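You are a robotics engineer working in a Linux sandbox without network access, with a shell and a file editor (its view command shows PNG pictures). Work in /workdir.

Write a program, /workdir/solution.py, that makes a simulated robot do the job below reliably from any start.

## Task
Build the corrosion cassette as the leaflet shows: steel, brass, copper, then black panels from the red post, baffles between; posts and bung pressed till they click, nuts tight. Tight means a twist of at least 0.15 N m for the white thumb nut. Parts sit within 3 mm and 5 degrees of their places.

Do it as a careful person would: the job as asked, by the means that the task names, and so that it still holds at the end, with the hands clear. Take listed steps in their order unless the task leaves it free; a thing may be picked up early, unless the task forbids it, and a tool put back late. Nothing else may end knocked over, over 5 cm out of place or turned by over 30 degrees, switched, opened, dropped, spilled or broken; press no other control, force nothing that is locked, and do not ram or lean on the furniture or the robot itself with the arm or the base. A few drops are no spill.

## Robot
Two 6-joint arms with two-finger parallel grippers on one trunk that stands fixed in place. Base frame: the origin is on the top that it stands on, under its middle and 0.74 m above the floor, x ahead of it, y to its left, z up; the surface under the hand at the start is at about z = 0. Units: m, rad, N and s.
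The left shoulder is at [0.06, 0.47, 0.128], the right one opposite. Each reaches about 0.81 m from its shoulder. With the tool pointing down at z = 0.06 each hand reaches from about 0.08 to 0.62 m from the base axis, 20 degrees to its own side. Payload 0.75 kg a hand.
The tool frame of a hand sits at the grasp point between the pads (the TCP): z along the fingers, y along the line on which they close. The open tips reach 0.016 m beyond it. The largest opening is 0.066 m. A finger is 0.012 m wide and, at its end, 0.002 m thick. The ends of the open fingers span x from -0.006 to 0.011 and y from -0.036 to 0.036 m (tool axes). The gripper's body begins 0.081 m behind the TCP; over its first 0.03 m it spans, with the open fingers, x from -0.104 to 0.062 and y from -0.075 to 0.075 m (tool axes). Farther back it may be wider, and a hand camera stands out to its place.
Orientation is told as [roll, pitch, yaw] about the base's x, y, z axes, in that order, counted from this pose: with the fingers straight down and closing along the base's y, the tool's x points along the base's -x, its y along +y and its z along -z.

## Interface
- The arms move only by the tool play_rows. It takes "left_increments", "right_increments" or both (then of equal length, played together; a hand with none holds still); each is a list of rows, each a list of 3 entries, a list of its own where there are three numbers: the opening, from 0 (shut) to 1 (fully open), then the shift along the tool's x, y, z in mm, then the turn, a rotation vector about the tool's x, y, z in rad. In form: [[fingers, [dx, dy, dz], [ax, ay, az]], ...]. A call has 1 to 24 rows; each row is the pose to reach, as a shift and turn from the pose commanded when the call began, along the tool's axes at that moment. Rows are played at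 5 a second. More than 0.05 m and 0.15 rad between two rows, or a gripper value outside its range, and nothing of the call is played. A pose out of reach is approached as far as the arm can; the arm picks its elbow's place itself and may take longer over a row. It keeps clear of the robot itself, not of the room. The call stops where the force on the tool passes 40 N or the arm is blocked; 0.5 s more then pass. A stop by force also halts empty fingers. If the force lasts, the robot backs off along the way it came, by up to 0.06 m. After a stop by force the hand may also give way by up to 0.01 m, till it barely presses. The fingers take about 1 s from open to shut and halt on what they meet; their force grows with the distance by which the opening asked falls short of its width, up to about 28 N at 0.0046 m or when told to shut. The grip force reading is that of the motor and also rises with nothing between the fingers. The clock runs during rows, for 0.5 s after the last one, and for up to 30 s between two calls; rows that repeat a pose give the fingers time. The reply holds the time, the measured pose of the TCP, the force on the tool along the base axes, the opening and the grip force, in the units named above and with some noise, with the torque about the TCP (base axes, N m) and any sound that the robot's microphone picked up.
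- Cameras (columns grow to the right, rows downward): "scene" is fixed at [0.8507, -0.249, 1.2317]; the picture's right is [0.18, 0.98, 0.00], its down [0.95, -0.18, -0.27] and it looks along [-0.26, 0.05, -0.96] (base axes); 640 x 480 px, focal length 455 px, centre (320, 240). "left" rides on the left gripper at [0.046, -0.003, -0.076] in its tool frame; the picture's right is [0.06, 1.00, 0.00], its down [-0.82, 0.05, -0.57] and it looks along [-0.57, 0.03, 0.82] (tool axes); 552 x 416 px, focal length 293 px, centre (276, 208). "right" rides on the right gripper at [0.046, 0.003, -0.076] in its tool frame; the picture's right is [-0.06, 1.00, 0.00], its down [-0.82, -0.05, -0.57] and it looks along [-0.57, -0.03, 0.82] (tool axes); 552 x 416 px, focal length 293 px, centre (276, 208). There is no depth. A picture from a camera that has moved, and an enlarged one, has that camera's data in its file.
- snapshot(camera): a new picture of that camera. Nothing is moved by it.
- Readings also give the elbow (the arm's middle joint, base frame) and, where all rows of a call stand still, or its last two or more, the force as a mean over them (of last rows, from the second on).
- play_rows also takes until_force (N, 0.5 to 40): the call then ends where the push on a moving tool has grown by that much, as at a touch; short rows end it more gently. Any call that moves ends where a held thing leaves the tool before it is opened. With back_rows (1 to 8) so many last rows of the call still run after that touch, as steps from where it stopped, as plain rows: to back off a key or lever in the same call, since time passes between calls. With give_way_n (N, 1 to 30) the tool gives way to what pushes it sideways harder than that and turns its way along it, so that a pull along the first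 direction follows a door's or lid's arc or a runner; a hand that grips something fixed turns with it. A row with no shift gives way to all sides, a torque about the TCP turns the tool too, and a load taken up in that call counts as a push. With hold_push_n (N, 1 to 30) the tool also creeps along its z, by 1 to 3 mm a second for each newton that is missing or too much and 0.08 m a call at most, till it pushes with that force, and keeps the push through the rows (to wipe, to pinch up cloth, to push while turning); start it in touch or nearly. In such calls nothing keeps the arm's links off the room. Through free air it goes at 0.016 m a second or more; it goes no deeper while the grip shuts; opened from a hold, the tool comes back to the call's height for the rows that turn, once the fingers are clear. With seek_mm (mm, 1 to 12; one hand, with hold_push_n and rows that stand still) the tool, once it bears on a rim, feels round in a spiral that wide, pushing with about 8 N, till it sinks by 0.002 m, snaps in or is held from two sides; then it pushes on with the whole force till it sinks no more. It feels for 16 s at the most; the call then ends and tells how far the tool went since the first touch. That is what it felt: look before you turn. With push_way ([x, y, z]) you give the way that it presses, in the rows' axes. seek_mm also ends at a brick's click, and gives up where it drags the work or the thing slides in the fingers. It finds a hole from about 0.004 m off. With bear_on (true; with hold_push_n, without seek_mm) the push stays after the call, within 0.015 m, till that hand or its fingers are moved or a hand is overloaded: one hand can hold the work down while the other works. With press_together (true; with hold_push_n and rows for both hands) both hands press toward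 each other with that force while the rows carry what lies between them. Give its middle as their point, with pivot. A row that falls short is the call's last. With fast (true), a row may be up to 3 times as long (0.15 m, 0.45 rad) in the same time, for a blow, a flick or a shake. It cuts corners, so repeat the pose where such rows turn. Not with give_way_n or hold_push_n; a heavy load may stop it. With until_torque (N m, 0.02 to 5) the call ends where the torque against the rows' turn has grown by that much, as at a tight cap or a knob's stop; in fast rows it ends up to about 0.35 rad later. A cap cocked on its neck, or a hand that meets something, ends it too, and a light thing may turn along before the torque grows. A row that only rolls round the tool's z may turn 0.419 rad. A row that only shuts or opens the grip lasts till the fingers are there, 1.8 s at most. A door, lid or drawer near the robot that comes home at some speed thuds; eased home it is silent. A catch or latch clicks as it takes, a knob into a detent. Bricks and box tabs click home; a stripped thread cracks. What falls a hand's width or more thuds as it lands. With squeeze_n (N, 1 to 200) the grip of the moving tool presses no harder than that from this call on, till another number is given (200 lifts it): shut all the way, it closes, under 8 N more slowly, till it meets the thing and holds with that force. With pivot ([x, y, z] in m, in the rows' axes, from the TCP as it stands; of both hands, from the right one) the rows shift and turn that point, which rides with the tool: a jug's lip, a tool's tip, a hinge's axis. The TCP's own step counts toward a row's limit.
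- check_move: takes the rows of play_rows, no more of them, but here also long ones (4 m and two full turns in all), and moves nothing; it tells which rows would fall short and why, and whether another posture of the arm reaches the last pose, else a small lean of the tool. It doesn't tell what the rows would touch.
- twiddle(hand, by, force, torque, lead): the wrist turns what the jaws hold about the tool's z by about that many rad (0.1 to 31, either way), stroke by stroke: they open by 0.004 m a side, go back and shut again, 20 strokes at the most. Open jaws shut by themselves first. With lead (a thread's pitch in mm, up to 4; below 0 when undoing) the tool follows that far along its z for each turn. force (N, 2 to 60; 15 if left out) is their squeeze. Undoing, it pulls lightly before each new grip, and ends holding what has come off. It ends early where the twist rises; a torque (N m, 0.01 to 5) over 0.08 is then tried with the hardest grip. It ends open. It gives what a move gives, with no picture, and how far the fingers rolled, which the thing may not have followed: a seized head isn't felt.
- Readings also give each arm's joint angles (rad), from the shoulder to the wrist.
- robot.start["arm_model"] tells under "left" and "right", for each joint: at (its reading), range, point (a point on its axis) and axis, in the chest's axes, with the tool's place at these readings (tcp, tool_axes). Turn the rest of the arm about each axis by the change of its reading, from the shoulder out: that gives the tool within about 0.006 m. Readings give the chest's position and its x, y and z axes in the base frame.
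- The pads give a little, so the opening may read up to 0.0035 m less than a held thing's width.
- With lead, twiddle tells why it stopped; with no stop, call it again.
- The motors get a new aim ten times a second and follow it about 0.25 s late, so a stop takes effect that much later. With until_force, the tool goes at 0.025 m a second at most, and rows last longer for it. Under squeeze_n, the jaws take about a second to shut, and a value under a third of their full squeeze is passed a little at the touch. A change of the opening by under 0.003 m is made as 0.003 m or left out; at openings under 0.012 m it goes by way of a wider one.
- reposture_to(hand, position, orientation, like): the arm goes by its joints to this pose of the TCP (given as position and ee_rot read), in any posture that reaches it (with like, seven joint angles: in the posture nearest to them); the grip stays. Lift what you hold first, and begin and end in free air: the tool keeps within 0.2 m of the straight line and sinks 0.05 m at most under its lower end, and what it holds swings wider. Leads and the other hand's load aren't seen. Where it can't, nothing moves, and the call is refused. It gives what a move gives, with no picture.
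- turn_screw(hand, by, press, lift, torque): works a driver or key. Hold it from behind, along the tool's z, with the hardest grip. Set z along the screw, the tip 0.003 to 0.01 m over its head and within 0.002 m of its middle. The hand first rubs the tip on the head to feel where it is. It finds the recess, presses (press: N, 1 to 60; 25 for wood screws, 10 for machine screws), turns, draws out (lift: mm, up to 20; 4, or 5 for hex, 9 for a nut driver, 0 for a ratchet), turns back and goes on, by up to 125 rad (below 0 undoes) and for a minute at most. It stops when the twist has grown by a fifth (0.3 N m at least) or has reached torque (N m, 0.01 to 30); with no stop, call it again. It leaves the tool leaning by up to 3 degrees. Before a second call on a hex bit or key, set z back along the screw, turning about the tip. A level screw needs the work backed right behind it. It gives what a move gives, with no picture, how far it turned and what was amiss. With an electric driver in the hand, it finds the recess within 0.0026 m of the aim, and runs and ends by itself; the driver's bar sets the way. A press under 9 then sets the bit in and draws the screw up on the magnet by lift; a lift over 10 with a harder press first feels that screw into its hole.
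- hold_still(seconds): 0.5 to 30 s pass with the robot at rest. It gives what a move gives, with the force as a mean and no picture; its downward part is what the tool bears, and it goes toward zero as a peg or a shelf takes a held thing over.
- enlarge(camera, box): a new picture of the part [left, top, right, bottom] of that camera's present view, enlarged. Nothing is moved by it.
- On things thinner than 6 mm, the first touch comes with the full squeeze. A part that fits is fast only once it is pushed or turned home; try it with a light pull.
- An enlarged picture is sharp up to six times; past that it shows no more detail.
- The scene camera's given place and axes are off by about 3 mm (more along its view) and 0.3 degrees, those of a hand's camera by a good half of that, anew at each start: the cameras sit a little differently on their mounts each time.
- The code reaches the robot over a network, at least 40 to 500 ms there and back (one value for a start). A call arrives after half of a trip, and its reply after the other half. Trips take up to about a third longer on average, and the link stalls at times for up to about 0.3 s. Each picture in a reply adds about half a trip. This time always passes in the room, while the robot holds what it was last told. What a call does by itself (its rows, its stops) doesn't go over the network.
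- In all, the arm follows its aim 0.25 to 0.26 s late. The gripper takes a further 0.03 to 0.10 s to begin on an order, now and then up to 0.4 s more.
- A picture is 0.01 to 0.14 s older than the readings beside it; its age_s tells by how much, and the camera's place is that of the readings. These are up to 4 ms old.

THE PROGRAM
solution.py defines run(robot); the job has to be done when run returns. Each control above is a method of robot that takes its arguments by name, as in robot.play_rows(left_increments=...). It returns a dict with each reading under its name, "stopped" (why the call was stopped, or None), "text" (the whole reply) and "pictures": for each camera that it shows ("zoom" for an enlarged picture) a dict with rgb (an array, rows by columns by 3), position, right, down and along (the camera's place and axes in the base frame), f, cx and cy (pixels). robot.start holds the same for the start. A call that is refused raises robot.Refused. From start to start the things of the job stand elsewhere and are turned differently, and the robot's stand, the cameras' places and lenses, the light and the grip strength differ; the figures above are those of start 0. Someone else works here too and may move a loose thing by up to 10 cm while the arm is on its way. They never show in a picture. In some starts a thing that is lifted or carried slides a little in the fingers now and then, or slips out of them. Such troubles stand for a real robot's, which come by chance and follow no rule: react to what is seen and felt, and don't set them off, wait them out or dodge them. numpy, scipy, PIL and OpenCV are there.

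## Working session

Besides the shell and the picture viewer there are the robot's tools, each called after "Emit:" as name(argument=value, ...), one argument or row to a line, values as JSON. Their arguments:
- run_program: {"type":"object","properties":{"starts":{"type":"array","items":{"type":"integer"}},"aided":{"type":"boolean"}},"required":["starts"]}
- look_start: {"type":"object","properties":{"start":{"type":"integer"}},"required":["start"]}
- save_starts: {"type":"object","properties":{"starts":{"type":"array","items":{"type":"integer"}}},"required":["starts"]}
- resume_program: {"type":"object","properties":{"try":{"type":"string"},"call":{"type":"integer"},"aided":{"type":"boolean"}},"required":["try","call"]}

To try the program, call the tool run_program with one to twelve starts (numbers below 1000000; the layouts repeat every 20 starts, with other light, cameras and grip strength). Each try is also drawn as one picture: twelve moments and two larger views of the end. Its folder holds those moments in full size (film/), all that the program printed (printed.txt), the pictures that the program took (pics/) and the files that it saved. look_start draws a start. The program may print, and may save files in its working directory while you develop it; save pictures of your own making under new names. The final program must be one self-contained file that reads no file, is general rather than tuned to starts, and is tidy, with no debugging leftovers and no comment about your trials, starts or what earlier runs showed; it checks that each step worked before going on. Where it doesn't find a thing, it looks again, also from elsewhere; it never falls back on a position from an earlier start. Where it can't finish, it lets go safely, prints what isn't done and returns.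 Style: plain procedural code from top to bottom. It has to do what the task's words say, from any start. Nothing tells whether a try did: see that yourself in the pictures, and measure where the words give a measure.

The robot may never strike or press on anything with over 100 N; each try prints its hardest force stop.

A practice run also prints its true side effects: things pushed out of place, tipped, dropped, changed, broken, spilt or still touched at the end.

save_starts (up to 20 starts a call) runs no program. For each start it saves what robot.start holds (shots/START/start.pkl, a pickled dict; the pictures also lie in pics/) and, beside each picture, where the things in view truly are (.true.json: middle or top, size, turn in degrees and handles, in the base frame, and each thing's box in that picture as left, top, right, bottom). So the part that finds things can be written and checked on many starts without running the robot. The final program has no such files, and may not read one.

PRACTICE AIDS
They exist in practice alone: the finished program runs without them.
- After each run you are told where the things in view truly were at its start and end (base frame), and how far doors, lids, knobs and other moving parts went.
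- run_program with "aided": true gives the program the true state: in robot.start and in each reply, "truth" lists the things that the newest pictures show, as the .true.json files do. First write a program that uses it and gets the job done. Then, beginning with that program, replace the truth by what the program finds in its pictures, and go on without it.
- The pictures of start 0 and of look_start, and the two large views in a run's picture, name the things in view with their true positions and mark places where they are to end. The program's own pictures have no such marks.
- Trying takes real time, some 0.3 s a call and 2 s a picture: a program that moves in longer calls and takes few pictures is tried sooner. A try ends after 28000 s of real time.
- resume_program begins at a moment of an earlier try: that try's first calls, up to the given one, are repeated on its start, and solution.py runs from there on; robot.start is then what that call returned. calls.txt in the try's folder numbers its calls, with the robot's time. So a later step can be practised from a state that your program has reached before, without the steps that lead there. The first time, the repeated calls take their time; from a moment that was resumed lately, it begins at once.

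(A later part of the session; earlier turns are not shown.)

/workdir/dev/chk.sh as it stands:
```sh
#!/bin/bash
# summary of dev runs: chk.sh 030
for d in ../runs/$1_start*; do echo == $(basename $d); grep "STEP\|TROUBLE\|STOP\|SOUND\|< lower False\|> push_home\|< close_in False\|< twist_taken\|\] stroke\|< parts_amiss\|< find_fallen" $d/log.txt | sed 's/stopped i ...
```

Emit:
run_program(
  starts=[173,175,177,178],
)

```text
start 173: the program ran to its end; ended at 256 s after 123 calls; force stops 0; side effects: none; picture: runs/031_start173/film.png
truly, at the start (base frame, m): cassette base middle [0.499, 0.026, 0.016], turned 89.0 degrees; slotted rail middle [0.627, 0.122, 0.014], turned -79.0 degrees; slotted rail middle [0.519, 0.277, 0.017], turned -178.0 degrees; steel panel middle [0.539, -0.297, 0.036], turned 91.0 degrees; steel panel middle [0.614, -0.337, 0.036], turned 91.0 degrees; white baffle middle [0.465, -0.382, 0.036], turned 91.0 degrees; brass panel middle [0.613, -0.253, 0.036], turned 91.0 degrees; brass panel middle [0.465, -0.34, 0.036], turned 91.0 degrees; white baffle middle [0.54, -0.381, 0.036], turned 91.0 degrees; copper panel middle [0.615, -0.379, 0.036], turned 91.0 degrees; copper panel middle [0.538, -0.255, 0.036], turned 91.0 degrees; white baffle middle [0.464, -0.298, 0.036], turned 91.0 degrees; anodised panel middle [0.614, -0.295, 0.036], turned 91.0 degrees; anodised panel middle [0.539, -0.339, 0.036], turned 91.0 degrees; keeper bar middle [0.518, 0.323, 0.02], turned -178.0 degrees; purple lot tag middle [0.386, -0.291, 0.027], turned 91.0 degrees
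truly, at the end (base frame, m): cassette base middle [0.499, 0.026, 0.016], turned 89.0 degrees; slotted rail middle [0.627, 0.122, 0.014], turned -79.0 degrees; slotted rail middle [0.519, 0.277, 0.017], turned -178.0 degrees; steel panel middle [0.539, -0.297, 0.036], turned 91.0 degrees; steel panel middle [0.614, -0.337, 0.036], turned 91.0 degrees; white baffle middle [0.465, -0.382, 0.036], turned 91.0 degrees; brass panel middle [0.613, -0.253, 0.036], turned 91.0 degrees; brass panel middle [0.465, -0.34, 0.036], turned 91.0 degrees; white baffle middle [0.54, -0.381, 0.036], turned 91.0 degrees; copper panel middle [0.615, -0.379, 0.036], turned 91.0 degrees; copper panel middle [0.538, -0.255, 0.036], turned 91.0 degrees; white baffle middle [0.464, -0.298, 0.036], turned 91.0 degrees; anodised panel middle [0.614, -0.295, 0.036], turned 91.0 degrees; anodised panel middle [0.539, -0.339, 0.036], turned 91.0 degrees; keeper bar middle [0.518, 0.323, 0.02], turned -178.0 degrees; purple lot tag middle [0.386, -0.291, 0.027], turned 91.0 degrees
46 trouble: there is no way to handle the bung
58 trouble: there is no way to handle the bung
70 trouble: there is no way to handle the bung
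82 trouble: there is no way to handle the bung
94 trouble: there is no way to handle the bung
106 trouble: there is no way to handle the bung
118 trouble: there is no way to handle the bung
Stopped, as there is no way to handle the bung. Not done: orange bung, blue rail, blue rail, steel panel, steel panel, white panel, brass panel, brass panel, white panel, copper panel, copper panel, white panel, black panel, black panel, red post, green post, grey keeper, white nut, white nut, purple tag

start 175: the program ran to its end; ended at 2622 s after 1397 calls; force stops 0; side effects: none; picture: runs/031_start175/film.png
truly, at the start (base frame, m): cassette base middle [0.453, -0.082, 0.016], turned 101.0 degrees; slotted rail middle [0.465, 0.132, 0.017], turned 180.0 degrees; slotted rail middle [0.465, 0.174, 0.017], turned 180.0 degrees; steel panel middle [0.491, -0.398, 0.036], turned 89.0 degrees; steel panel middle [0.565, -0.441, 0.036], turned 89.0 degrees; white baffle middle [0.415, -0.481, 0.036], turned 89.0 degrees; brass panel middle [0.566, -0.357, 0.036], turned 89.0 degrees; brass panel middle [0.415, -0.439, 0.036], turned 89.0 degrees; white baffle middle [0.49, -0.482, 0.036], turned 89.0 degrees; copper panel middle [0.565, -0.483, 0.036], turned 89.0 degrees; copper panel middle [0.491, -0.356, 0.036], turned 89.0 degrees; white baffle middle [0.416, -0.397, 0.036], turned 89.0 degrees; anodised panel middle [0.566, -0.399, 0.036], turned 89.0 degrees; anodised panel middle [0.49, -0.44, 0.036], turned 89.0 degrees; keeper bar middle [0.466, 0.22, 0.02], turned 180.0 degrees; purple lot tag middle [0.339, -0.387, 0.027], turned 89.0 degrees
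truly, at the end (base frame, m): cassette base middle [0.438, -0.074, 0.016], turned 106.0 degrees; slotted rail middle [0.415, -0.08, 0.029], turned 106.0 degrees; slotted rail middle [0.461, -0.067, 0.029], turned -74.0 degrees; steel panel middle [0.466, -0.17, 0.056], turned -74.0 degrees; steel panel middle [0.459, -0.151, 0.056], turned 106.0 degrees; white baffle middle [0.438, -0.074, 0.056], turned -74.0 degrees; brass panel middle [0.445, -0.093, 0.056], turned 106.0 degrees; brass panel middle [0.45, -0.112, 0.056], turned -74.0 degrees; white baffle middle [0.422, -0.016, 0.056], turned 106.0 degrees; copper panel middle [0.428, -0.035, 0.056], turned 106.0 degrees; copper panel middle [0.432, -0.055, 0.056], turned -74.0 degrees; white baffle middle [0.455, -0.131, 0.056], turned -74.0 degrees; anodised panel middle [0.412, 0.023, 0.056], turned 106.0 degrees; anodised panel middle [0.417, 0.003, 0.056], turned 106.0 degrees; keeper bar middle [0.438, -0.075, 0.093], turned 106.0 degrees; purple lot tag middle [0.469, 0.009, 0.039], turned 106.0 degrees
190 trouble: the rail 1 has slipped out of the left hand
The cassette is built.

start 177: the program ran to its end; ended at 2053 s after 1047 calls; force stops 1, the hardest at 40 N; side effects: none; picture: runs/031_start177/film.png
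truly, at the start (base frame, m): cassette base middle [0.461, 0.02, 0.016], turned 91.0 degrees; slotted rail middle [0.465, 0.232, 0.017], turned 180.0 degrees; slotted rail middle [0.465, 0.274, 0.017], turned 180.0 degrees; steel panel middle [0.491, -0.283, 0.036], turned 89.0 degrees; steel panel middle [0.566, -0.326, 0.036], turned 89.0 degrees; white baffle middle [0.415, -0.366, 0.036], turned 89.0 degrees; brass panel middle [0.567, -0.242, 0.036], turned 89.0 degrees; brass panel middle [0.416, -0.324, 0.036], turned 89.0 degrees; white baffle middle [0.49, -0.367, 0.036], turned 89.0 degrees; copper panel middle [0.565, -0.368, 0.036], turned 89.0 degrees; copper panel middle [0.492, -0.241, 0.036], turned 89.0 degrees; white baffle middle [0.416, -0.282, 0.036], turned 89.0 degrees; anodised panel middle [0.566, -0.284, 0.036], turned 89.0 degrees; anodised panel middle [0.491, -0.325, 0.036], turned 89.0 degrees; keeper bar middle [0.466, 0.32, 0.02], turned 180.0 degrees; purple lot tag middle [0.339, -0.272, 0.027], turned 89.0 degrees
truly, at the end (base frame, m): cassette base middle [0.461, 0.02, 0.016], turned 91.0 degrees; slotted rail middle [0.437, 0.02, 0.029], turned 90.0 degrees; slotted rail middle [0.485, 0.02, 0.029], turned -90.0 degrees; steel panel middle [0.462, -0.08, 0.056], turned 91.0 degrees; steel panel middle [0.462, -0.06, 0.056], turned 90.0 degrees; white baffle middle [0.461, 0.02, 0.056], turned 91.0 degrees; brass panel middle [0.461, 0.0, 0.056], turned 90.0 degrees; brass panel middle [0.461, -0.02, 0.056], turned 90.0 degrees; white baffle middle [0.46, 0.08, 0.056], turned -90.0 degrees; copper panel middle [0.46, 0.06, 0.056], turned -90.0 degrees; copper panel middle [0.461, 0.04, 0.056], turned 91.0 degrees; white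 baffle middle [0.461, -0.04, 0.056], turned 90.0 degrees; anodised panel middle [0.46, 0.12, 0.056], turned -90.0 degrees; anodised panel middle [0.46, 0.1, 0.056], turned -90.0 degrees; keeper bar middle [0.461, 0.019, 0.093], turned -89.0 degrees; purple lot tag middle [0.513, 0.091, 0.039], turned 91.0 degrees
The cassette is built.

start 178: the program ran to its end; ended at 2067 s after 1104 calls; force stops 0; side effects: none; picture: runs/031_start178/film.png
truly, at the start (base frame, m): cassette base middle [0.421, -0.041, 0.016], turned 85.0 degrees; slotted rail middle [0.465, 0.182, 0.017], turned 180.0 degrees; slotted rail middle [0.465, 0.224, 0.017], turned 180.0 degrees; steel panel middle [0.494, -0.335, 0.036], turned 88.0 degrees; steel panel middle [0.567, -0.38, 0.036], turned 88.0 degrees; white baffle middle [0.416, -0.416, 0.036], turned 88.0 degrees; brass panel middle [0.571, -0.296, 0.036], turned 88.0 degrees; brass panel middle [0.417, -0.374, 0.036], turned 88.0 degrees; white baffle middle [0.491, -0.419, 0.036], turned 88.0 degrees; copper panel middle [0.566, -0.422, 0.036], turned 88.0 degrees; copper panel middle [0.496, -0.293, 0.036], turned 88.0 degrees; white baffle middle [0.419, -0.332, 0.036], turned 88.0 degrees; anodised panel middle [0.569, -0.338, 0.036], turned 88.0 degrees; anodised panel middle [0.492, -0.377, 0.036], turned 88.0 degrees; keeper bar middle [0.466, 0.27, 0.02], turned -180.0 degrees; purple lot tag middle [0.343, -0.32, 0.027], turned 88.0 degrees
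truly, at the end (base frame, m): cassette base middle [0.418, -0.041, 0.016], turned 83.0 degrees; slotted rail middle [0.394, -0.039, 0.029], turned 83.0 degrees; slotted rail middle [0.442, -0.044, 0.029], turned -97.0 degrees; steel panel middle [0.407, -0.141, 0.056], turned 83.0 degrees; steel panel middle [0.408, -0.121, 0.056], turned -97.0 degrees; white baffle middle [0.419, -0.041, 0.056], turned -97.0 degrees; brass panel middle [0.417, -0.061, 0.056], turned 83.0 degrees; brass panel middle [0.413, -0.081, 0.056], turned 83.0 degrees; white baffle middle [0.426, 0.018, 0.056], turned -97.0 degrees; copper panel middle [0.423, -0.002, 0.056], turned 83.0 degrees; copper panel middle [0.421, -0.021, 0.056], turned 83.0 degrees; white baffle middle [0.411, -0.101, 0.056], turned 83.0 degrees; anodised panel middle [0.428, 0.038, 0.056], turned -97.0 degrees; anodised panel middle [0.431, 0.057, 0.056], turned -97.0 degrees; keeper bar middle [0.418, -0.042, 0.093], turned 83.0 degrees; purple lot tag middle [0.479, 0.023, 0.039], turned 83.0 degrees
The cassette is built.
```

```bash
cd /workdir/dev; ./chk.sh 031; sed -n 1,90p ../runs/031_start173/log.txt | grep -v "fit " | cut -c1-140; ls ../runs/031_start173/ ../runs/031_start173/film; cat sim.py; cat p9a_plan.py
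```

```text
== 031_start173
[46] STEP 0 orange bung t 12
    [46] TROUBLE there is no way to handle the bung
[58] STEP 0 orange bung t 14
    [58] TROUBLE there is no way to handle the bung
[70] STEP 0 orange bung t 16
    [70] TROUBLE there is no way to handle the bung
[82] STEP 0 orange bung t 18
    [82] TROUBLE there is no way to handle the bung
[94] STEP 0 orange bung t 19
    [94] TROUBLE there is no way to handle the bung
[106] STEP 0 orange bung t 2
    [106] TROUBLE there is no way to handle the bung
[118] STEP 0 orange bung t 2
    [118] TROUBLE there is no way to handle the bung
== 031_start175
[61] STEP 0 orange bung t 15
    [107] SOUND ['heard: snap']
[181] STEP 2 blue rail t 379
    [190] STOP  row 7 (left hand): the held thing left the tool
    [190] TROUBLE the rail 1 has slipped out of the left hand
    [210] < find_fallen True True [461.0, 136.0, 6.0] [-0.0, 0.01, 1.0] [1.0, 0.01, 0.0]
[632] STEP 14 red post t 116
    [675] SOUND ['heard: snap']
[682] STEP 15 green post t 1
    [717] SOUND ['heard: snap']
[762] STEP 17 white nut t 14
    [802] stroke right 0 720 540
    [904] STOP  row 8 (right hand): the torque grew by the amount asked
    [922] < twist_taken 0.36
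[923] STEP 18 white nut t 17
    [952] stroke left 60 370 310
    [1240] STOP  row 5 (left hand): the torque grew by the amount asked
    [1261] < twist_taken 0.13
    [1265] STOP  row 6 (left hand): the torque grew by the amount asked
    [1285] < twist_taken 0.22
    [1293] STOP  row 6 (left hand): the torque grew by the amount asked
    [1312] < twist_taken 0.2
    [1321] STOP  row 3 (left hand): the torque grew by the amount asked
    [1341] < twist_taken 0.24
[1342] STEP 19 purple tag t 
    [1394] < parts_amiss  []
== 031_start177
[46] STEP 0 orange bung t 11
    [86] STOP  row 4 (left hand): the force on the tool passed its limit at 40 N (the readings are from after the 
    [93] > push_home bung range(12, 37, 4)
    [103] SOUND ['heard: snap']
    [109] > push_home bung range(12, 25, 4)
[583] STEP 14 red post t 105
    [631] SOUND ['heard: snap']
[638] STEP 15 green post t 1
    [667] SOUND ['heard: snap']
[706] STEP 17 white nut t 12
    [736] stroke right 30 380 240
    [828] STOP  row 16 (right hand): the torque grew by the amount asked
    [845] < twist_taken 0.29
[846] STEP 18 white nut t 16
    [874] stroke left 15 680 500
    [980] STOP  row 14 (left hand): the torque grew by the amount asked
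    [998] < twist_taken 0.38
[999] STEP 19 purple tag t 1
    [1044] < parts_amiss  []
== 031_start178
[50] STEP 0 orange bung t 12
    [79] SOUND ['heard: snap']
[521] STEP 14 red post t 937
    [560] SOUND ['heard: snap']
[567] STEP 15 green post t 1
    [599] SOUND ['heard: snap']
[638] STEP 17 white nut t 11
    [673] > push_home nut 2 
    [688] > push_home nut 2 
    [729] > push_home nut 2 
    [742] > push_home nut 2 
    [757] > push_home nut 2 
    [797] stroke right 0 720 540
    [892] STOP  row 3 (right hand): the torque grew by the amount asked
    [907] < twist_taken 0.29
[908] STEP 18 white nut t 16
    [934] < lower False [1.2, 1.1, 13.3] 0.3 tilt 32 bend 1.24
    [950] stroke left 15 660 520
    [1043] STOP  row 12 (left hand): the torque grew by the amount asked
    [1061] < twist_taken 0.35
[1062] STEP 19 purple tag t 
    [1101] < parts_amiss  []
[12] > set_fixture base    0.15
[12] < set_fixture True [496.0, 24.0, -0.0] [-0.0, -0.0, 1.0] [0.02, 1.0, 0.0]
[12] > set_fixture rack    0.15
[12] < set_fixture True [539.0, -319.0, 0.0] [0.0, 0.0, 1.0] [-0.03, 1.0, -0.0]
[12] > set_fixture board    0.1
[12] < set_fixture True [517.0, 320.0, 0.0] [0.0, -0.0, 1.0] [1.0, 0.03, -0.0]
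[12] > set_fixture leaflet    0.2
[12] < set_fixture True [322.0, 25.0, 0.0] [0.0, 0.0, 1.0] [1.0, 0.05, -0.0]
[12] > find_loose rail 1 
[13] < find_loose True [627.0, 121.0, 5.0] [0.0, -0.02, 1.0]
[13] > find_loose rail 2 
[14] < find_loose True [517.0, 275.0, 5.0] [0.0, 0.02, 1.0]
[14] > find_loose nut 1 
[15] < find_loose True [697.0, 155.0, 1.0] [0.13, -0.02, 0.99]
[15] > find_loose nut 2 
[16] < find_loose True [521.0, 373.0, 7.0] [0.04, -0.01, 1.0]
[16] > find_loose bung 
[17] < find_loose True [684.0, 60.0, 9.0] [0.19, 0.98, -0.03]
[46] > do_step orange bung 
[46] STEP 0 orange bung t 122.7 real 163
[46] TROUBLE there is no way to handle the bung
[46] > take_stock_again
[46] > draw_back
../runs/031_start173/:
b0_106.pkl
b0_118.pkl
b0_46.pkl
b0_58.pkl
b0_70.pkl
b0_82.pkl
b0_94.pkl
calls.txt
film
film.png
log.pkl
log.txt
m_106.pkl
m_46.pkl
m_58.pkl
m_70.pkl
m_82.pkl
m_94.pkl
pics
printed.txt
solution.py

../runs/031_start173/film:
00_0s.png
01_27s.png
02_47s.png
03_58s.png
04_78s.png
05_98s.png
06_123s.png
07_161s.png
08_181s.png
09_200s.png
10_235s.png
11_256s.png
# dry run of the planning on a layout: perfect arms, no pictures
exec(open('/workdir/dev/u.py').read())
from lay import truth
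import time,traceback
VERB=0
def say(*a):
    if VERB or a[0]=='PLAN': OUT.append(a)
def teleport(hand,path,free=True,**o):
    ARM[hand]['q']=np.array(path[-1]);ARM[hand]['width']=max(ARM[hand]['opening'],NODES[ARM[hand]['holds']]['width'] if ARM[hand]['holds'] else 0)
    if np.isnan(ARM[hand]['q']).any(): raise Exception('nan')
play=teleport
def set_fingers(hand,opening,**o):
    ARM[hand]['opening']=min(opening,FULL_OPENING);ARM[hand]['width']=ARM[hand]['opening'] if opening else WANT[0]
_ci=close_in;WANT=[0]
def close_in(hand,name,grip,width,*a,**k):
    WANT[0]=width;OUT.append(('PLAN',0,min(COST+[np.inf])));COST.clear();r=_ci(hand,name,grip,width,*a,**k);OUT.append(('g',hand[0],round(angle(where(hand)[:3,2],-Z)),round(joints(hand)[2],2)));return r
_lg=let_go
def let_go(hand,*a,**k):
    OUT.append(('p',hand[0],round(angle(where(hand)[:3,2],-Z)),round(joints(hand)[2],2)));_lg(hand,*a,**k)
look=lambda c,names,p:[True]*len(names)
picture_of=lambda *a,**k:None;measure=lambda *a,**k:True;rule_out_lookalikes=lambda *a:None
check_fixtures=lambda:None;measure_fixtures=lambda *a:[];find_roll=lambda *a:None
def bear_down(*a): LINK['clicks']+=1
def is_seated(n): return True
def screw_down(n,seat):
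    map_room([n]);r=best_stroke(where('base')@moved(seat,2*MM*Z));OUT.append(('X',f"{r[0][0]}{angle(r[1][:3,2],-Z):.0f}/{r[2]-r[3]}"))
_bt=best_take
def best_take(*a):
    r=_bt(*a);COST.append(r[0]);return r
COST=[]
def layout(i):
    shot(i);tr=truth(i);g=lambda n:[t for t in tr if t['name']==n]
    tf=lambda t:frame(turn(Z,t['yaw']),np.r_[t['centre'][:2],0])
    B=tf(g('cassette base')[0]);K=tf(g('keeper bar')[0]);K=K if K[0,0]>0 else K@frame(turn(Z,180));R=tf(g('purple lot tag')[0])@shift(-30,-152,0)
    for n,f,T in(('base',BASE,B),('rack',RACK,R),('board',BOARD,K),('leaflet',LEAFLET,frame(p=[B[0,3]-.16-.07*abs(B[0,0]),B[1,3]+.02,0]))): set_node(n,T,doubt(1,1),form=f,known=True)
    cols='white brass white - white black steel copper copper steel black brass'.split()
    for k,(x,y) in enumerate(RACK_SLOTS):
        if cols[k]!='-': add_part(f'panel {k}','panel',cols[k],'rack',shift(x,y,6))
    add_part('tag','tag','purple','rack',shift(30,152,6));add_part('keeper','keeper','grey','board',shift(0,0,14))
    for c,(x,y) in zip(('red','green'),CUPS): add_part(c+' post','post',c,'board',shift(x,y,20))
    r=np.random.default_rng(i)
    for k,t in enumerate(g('slotted rail')):
        T=tf(t);T=T@frame(turn(Z,180));add_part(f'rail {k+1}','rail','blue','base',inv(B)@moved(T,(t['centre'][2]-.011)*Z));attach(f'rail {k+1}',None)
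    add_part('nut 1','nut','white','board',shift(6.5,52,6))
    P=LOOSE.get(i,((r.uniform(.3,.62),K[1,3]+r.uniform(.11,.16)),(K[0,3]+.16,K[1,3]+r.uniform(-.1,-.05))))
    for n,p,pose in(('nut 2',P[0],np.eye(4)),('bung',P[1],frame(turn(Z,r.uniform(0,360))@turn(X,90)))):
        map_room();add_part(n,n.split()[0],'white' if 'nut' in n else 'orange','base',inv(B)@let_rest(KINDS[n.split()[0]]["hull"],moved(pose,np.r_[p,0])[None])[0]);attach(n,None)
    for h in HANDS: ARM[h]['q']=resting_posture(h)
    map_room()
LOOSE={0:((.672,.262),(.700,.330)),1:((.519,.358),(.318,.329)),2:((.574,.076),(.612,-.103)),3:((.24,.293),(.622,.073)),4:((.642,.163),(.66,.264)),5:((.392,.519),(.658,.482)),6:((.621,.449),(.624,.268)),7:((.509,.474),(.626,.199)),8:((.451,.458),(.646,.066)),9:((.592,.476),(.431,.442))}
if __name__=='__main__':
  for i in map(int,sys.argv[1].split(',')):
    layout(i);t=time.time();line=f'L{i} '
    for k,st in enumerate(steps()):
        OUT=[];COST.clear()
        if len(sys.argv)>2 and st[1] not in sys.argv[2]:
            set_node(parts_left(*st[:2])[0],st[2],doubt(.3,.3),'base',done=True);continue
        try: do_step(*st)
        except Trouble as e:
            OUT.append(('X',e));n=[n for n in NODES if NODES[n].get('kind') is KINDS[st[1]] and NODES[n]['colour']==st[0] and not NODES[n].get('done')][0]
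            set_node(n,st[2],doubt(.3,.3),'base',done=True)
            for h in HANDS: ARM[h].update(holds=None,q=resting_posture(h))
        c=[o[2] for o in OUT if o[0]=='PLAN'][:1]
        line+=f"{st[1][:3]}[{c[0] if c else np.inf:.0f}]"+''.join(f"{o[1].upper() if o[0]=='g' else '>'}{o[2]}" +(f"b{o[3]:.1f}"[0:4].replace('b0','b') if o[3]<.65 else '') if o[0] in 'gp' else f"!{o[1]}!" if o[0]=='X' else '' for o in OUT)+' '
    print(line,round(time.time()-t),'s',flush=True)


# ---------------------------------------------------------------- planning: which hand, which grip, and what lies between

STANDOFF = shift(0, 0, -45)
GAPE, SLACK = 13 * MM, 6 * MM
HANDOVER, STAGING = 3.0, 4.0


def crowding(room):
    return np.where(room < -1.5 * MM, np.inf, np.interp(room / MM, [-1.5, 0, 2, 4, 7, 12], [10, 5, 2.5, 1.2, 0.4, 0]))


def tool_costs(hand, tools, openings, wake=True):
    """What it costs to work at tool frames, with the fingers open so wide, coming from behind and leaving upward.

    At a price, the gripper's body makes do with less room than it needs."""
    q = joints_to(hand, tools)
    costs, openings = strain(q), np.broadcast_to(openings, q.shape[:-1])
    good = np.isfinite(costs)
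    for near in (moved(tools[good], 0.04 * Z), tools[good] @ STANDOFF):
        costs[good] += 0.3 * strain(joints_to(hand, near))
    flat = costs.reshape(-1)
    for opening in np.unique(openings):
        points, needs = hand_points(opening, wake)
        chosen = np.flatnonzero(np.isfinite(costs) & (openings == opening))
        for some in np.array_split(chosen, len(chosen) // 500 + 1):
            room = room_at(apply(tools.reshape(-1, 4, 4)[some], points)) - needs
            room = np.maximum(room, room / (1 + 0.26 * needs / MM)).min(-1, initial=1)
            flat[some] += crowding(room) + crowding(0.7 * link_room(link_points(hand, q.reshape(-1, 6)[some])))
    return costs


def spot_costs(hand, kind, spots, grips, openings, wake=True):
    """The same for a part at each spot, turned in each of its like ways and held in each grip."""
    return tool_costs(hand, spots[:, None, None] @ kind["turns"][:, None] @ grips, openings, wake)


def pair_costs(kind, grips, widths):
    """What it costs the other hand to take over from each of the grips, by each like turn and grip of its own."""
    pairs = inv(grips)[:, None, None] @ kind["turns"][:, None] @ kind["grips"]
    apart = np.degrees(np.arccos(pairs[..., 2, 2].clip(-1, 1)))
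    costs = np.where((apart > 44) & (apart < 151), np.abs(apart - 90) / 60 + 8 * (kind["size"] < 0.02), np.inf)
    for width in np.unique(kind["widths"]):
        points, needs = (column[::2] for column in hand_points(width + GAPE))
        for k, own in enumerate(widths):
            chosen = np.isfinite(costs[k]) & (kind["widths"] == width)
            taker = apply(pairs[k][chosen], points)
            folded = np.abs(taker[..., 1:2]) * Y + taker * [1, 0, 1]
            gaps = [gap_to(GRIPPER, taker) - 6 * MM] + [gap_to(FINGERS[1], folded - o / 2 * Y) for o in (own, own + GAPE)]
            costs[k][chosen] += crowding((np.min(gaps, 0) - needs).min(-1, initial=1) - 2 * MM)
    return costs + HANDOVER


def free_spots(kind):
    """Flat, empty places that both arms come near, with the part set down on them in each steady way."""
    points = np.array([(x, y, 0) for x in np.arange(0.24, 0.66, 0.01) for y in np.arange(-0.4, 0.4, 0.01)])
    relief = relief_at(points)
    around = relief_at(points[:, None] + ring_points(0.026, 0))[..., 0]
    points[:, 2] = relief[:, 0] * MM
    flat = (relief[:, REACHES == 28][:, 0] <= relief[:, 0] + 1) & (around.min(1) >= relief[:, 0] - 1) & (relief[:, 0] < 22)
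    far = np.max([np.linalg.norm(points - ARM[hand]["shoulder"], axis=1) for hand in HANDS], 0)
    chosen = []
    for k in np.argsort(far + 0.0004 * (relief[:, -3:] - relief[:, :1]).mean(1)):
        if flat[k] and len(chosen) < 10 and all(np.linalg.norm(points[k] - other) > 0.055 for other in chosen):
            chosen.append(points[k])
    poses = [frame(turn(Z, yaw)) @ pose for pose in kind["rests"][:kind["steady"]]
             for yaw in (range(0, 360, 20) if abs(pose[2, 2]) < 0.5 else [0])]
    poses = [moved(T, -apply(T, kind["middle"]) * [1, 1, 0] - apply(T, kind["hull"])[:, 2].min() * Z) for T in poses]
    return np.array([moved(T, point) for point in chosen for T in poses]).reshape(-1, 4, 4)


def prospects(name, goal, handing, staging):
    """For each hand and grip, the least that is left to pay until the part is in its place."""
    kind = NODES[name]["kind"]
    goal = moved(where("base") @ goal, kind["drop"] * Z)
    left = {hand: spot_costs(hand, kind, goal[None], kind["grips"], kind["widths"] + SLACK, False).min((0, 1)) + kind["costs"]
            for hand in HANDS}
    spots = free_spots(kind) if staging and kind["steady"] else np.zeros((0, 4, 4))
    at_spots = {hand: spot_costs(hand, kind, spots, kind["grips"], kind["widths"] + GAPE).min(1) for hand in HANDS}
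    if handing and "pairs" not in kind:
        kind["pairs"] = pair_costs(kind, kind["grips"], kind["widths"]).min(1)
    for _ in range(3):
        from_spots = np.min([(at_spots[hand] + left[hand]).min(1) for hand in HANDS], 0) + STAGING
        for hand in HANDS:
            onward = (at_spots[hand] + from_spots[:, None]).min(0, initial=np.inf)
            if handing:
                onward = np.minimum(onward, (kind["pairs"] + left[OTHER[hand]]).min(1))
            left[hand] = np.minimum(left[hand], onward + kind["costs"])
    return dict(left=left, goal=goal, spots=spots, from_spots=from_spots)


def least(costs):
    """The least of the costs and where it stands."""
    if not costs.size:
        return np.inf, None
    return costs.min(), np.unravel_index(costs.argmin(), costs.shape)


def best_take(name, plan, askew):
    """The cost, hand, grip, width and skew with which to take up a part. Met askew, a bar tips square to the pads."""
    kind, options = NODES[name]["kind"], []
    for degrees in (0, -12, 12, -22, 22) if askew and kind["size"] > 0.1 else [0]:
        skew = shift(0, 0, 10) @ frame(turn(X, degrees)) @ shift(0, 0, -10 - abs(degrees) / 7)
        for hand in HANDS:
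            costs = spot_costs(hand, kind, where(name)[None], kind["grips"] @ skew, kind["widths"] + GAPE)[0] + plan["left"][hand]
            cost, (t, g) = least(costs + RANDOM.uniform(0, 0.01 + NODES[name].get("misses", 0), costs.shape))
            options.append((cost + abs(degrees) / 5, hand, kind["turns"][t] @ kind["grips"][g], kind["widths"][g], skew))
    return min(options, key=lambda option: option[0])


def best_next(name, plan, handing):
    """The cost of going on with a held part, what to do with it next, and where or with which grip."""
    node = NODES[name]
    kind, hand, grip, width = node["kind"], node["parent"], inv(node["T"])[None], node["width"]
    cost, (_, t, _) = least(spot_costs(hand, kind, plan["goal"][None], grip, width + SLACK, False))
    options = [(cost, "insert", kind["turns"][t])]
    cost, at = least(spot_costs(hand, kind, plan["spots"], grip, width + GAPE)[..., 0] + plan["from_spots"][:, None])
    if at:
        options.append((cost, "set down", plan["spots"][at[0]] @ kind["turns"][at[1]]))
    if handing:
        costs = pair_costs(kind, grip, [width])[0] + plan["left"][OTHER[hand]]
        order = [np.unravel_index(k, costs.shape) for k in np.argsort(costs, None)[:6] if np.isfinite(costs.flat[k])]
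        options.append((costs.min(), "hand over", [(kind["turns"][t] @ kind["grips"][g], kind["widths"][g]) for t, g in order]))
    return min(options, key=lambda option: option[0])


def meeting(name, grip):
    """Joint angles for the hand that holds a part, at which the other hand can take it in this grip."""
    giver, count = NODES[name]["parent"], 6000
    taker, pair = OTHER[giver], NODES[name]["T"] @ grip
    places = RANDOM.uniform([0.3, -0.25, 0.1], [0.58, 0.25, 0.3], (count, 3))
    tools = frame(Rotation.from_quat(RANDOM.normal(size=(count, 4))).as_matrix(), places)
    q = {giver: joints_to(giver, tools), taker: joints_to(taker, tools @ pair)}
    costs = strain(q[giver]) + strain(q[taker]) + 0.3 * strain(joints_to(taker, tools @ pair @ STANDOFF))
    costs += 0.3 * strain(joints_to(giver, tools @ STANDOFF)) + 12 * places[:, 2] + 0.01 * relief_at(places)[:, -4]
    costs += 0.3 * (np.abs(q[giver][:, 3]) + np.abs(q[taker][:, 3]))
    for k in np.argsort(costs)[:150]:
        links = {hand: link_points(hand, q[hand][k]) for hand in HANDS}
        bodies = {giver: apply(tools[k], load_points(giver)[0]), taker: apply(tools[k] @ pair, hand_points(0.03)[0])}
        apart = min(cKDTree(links[hand]).query(np.r_[links[OTHER[hand]], bodies[OTHER[hand]]])[0].min() for hand in HANDS)
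        room = min(min(room_at(bodies[hand]).min(), link_room(links[hand])) for hand in HANDS)
        if np.isfinite(costs[k]) and apart > 0.1 and room > 0.027:
            return q[giver][k]
    return None
```

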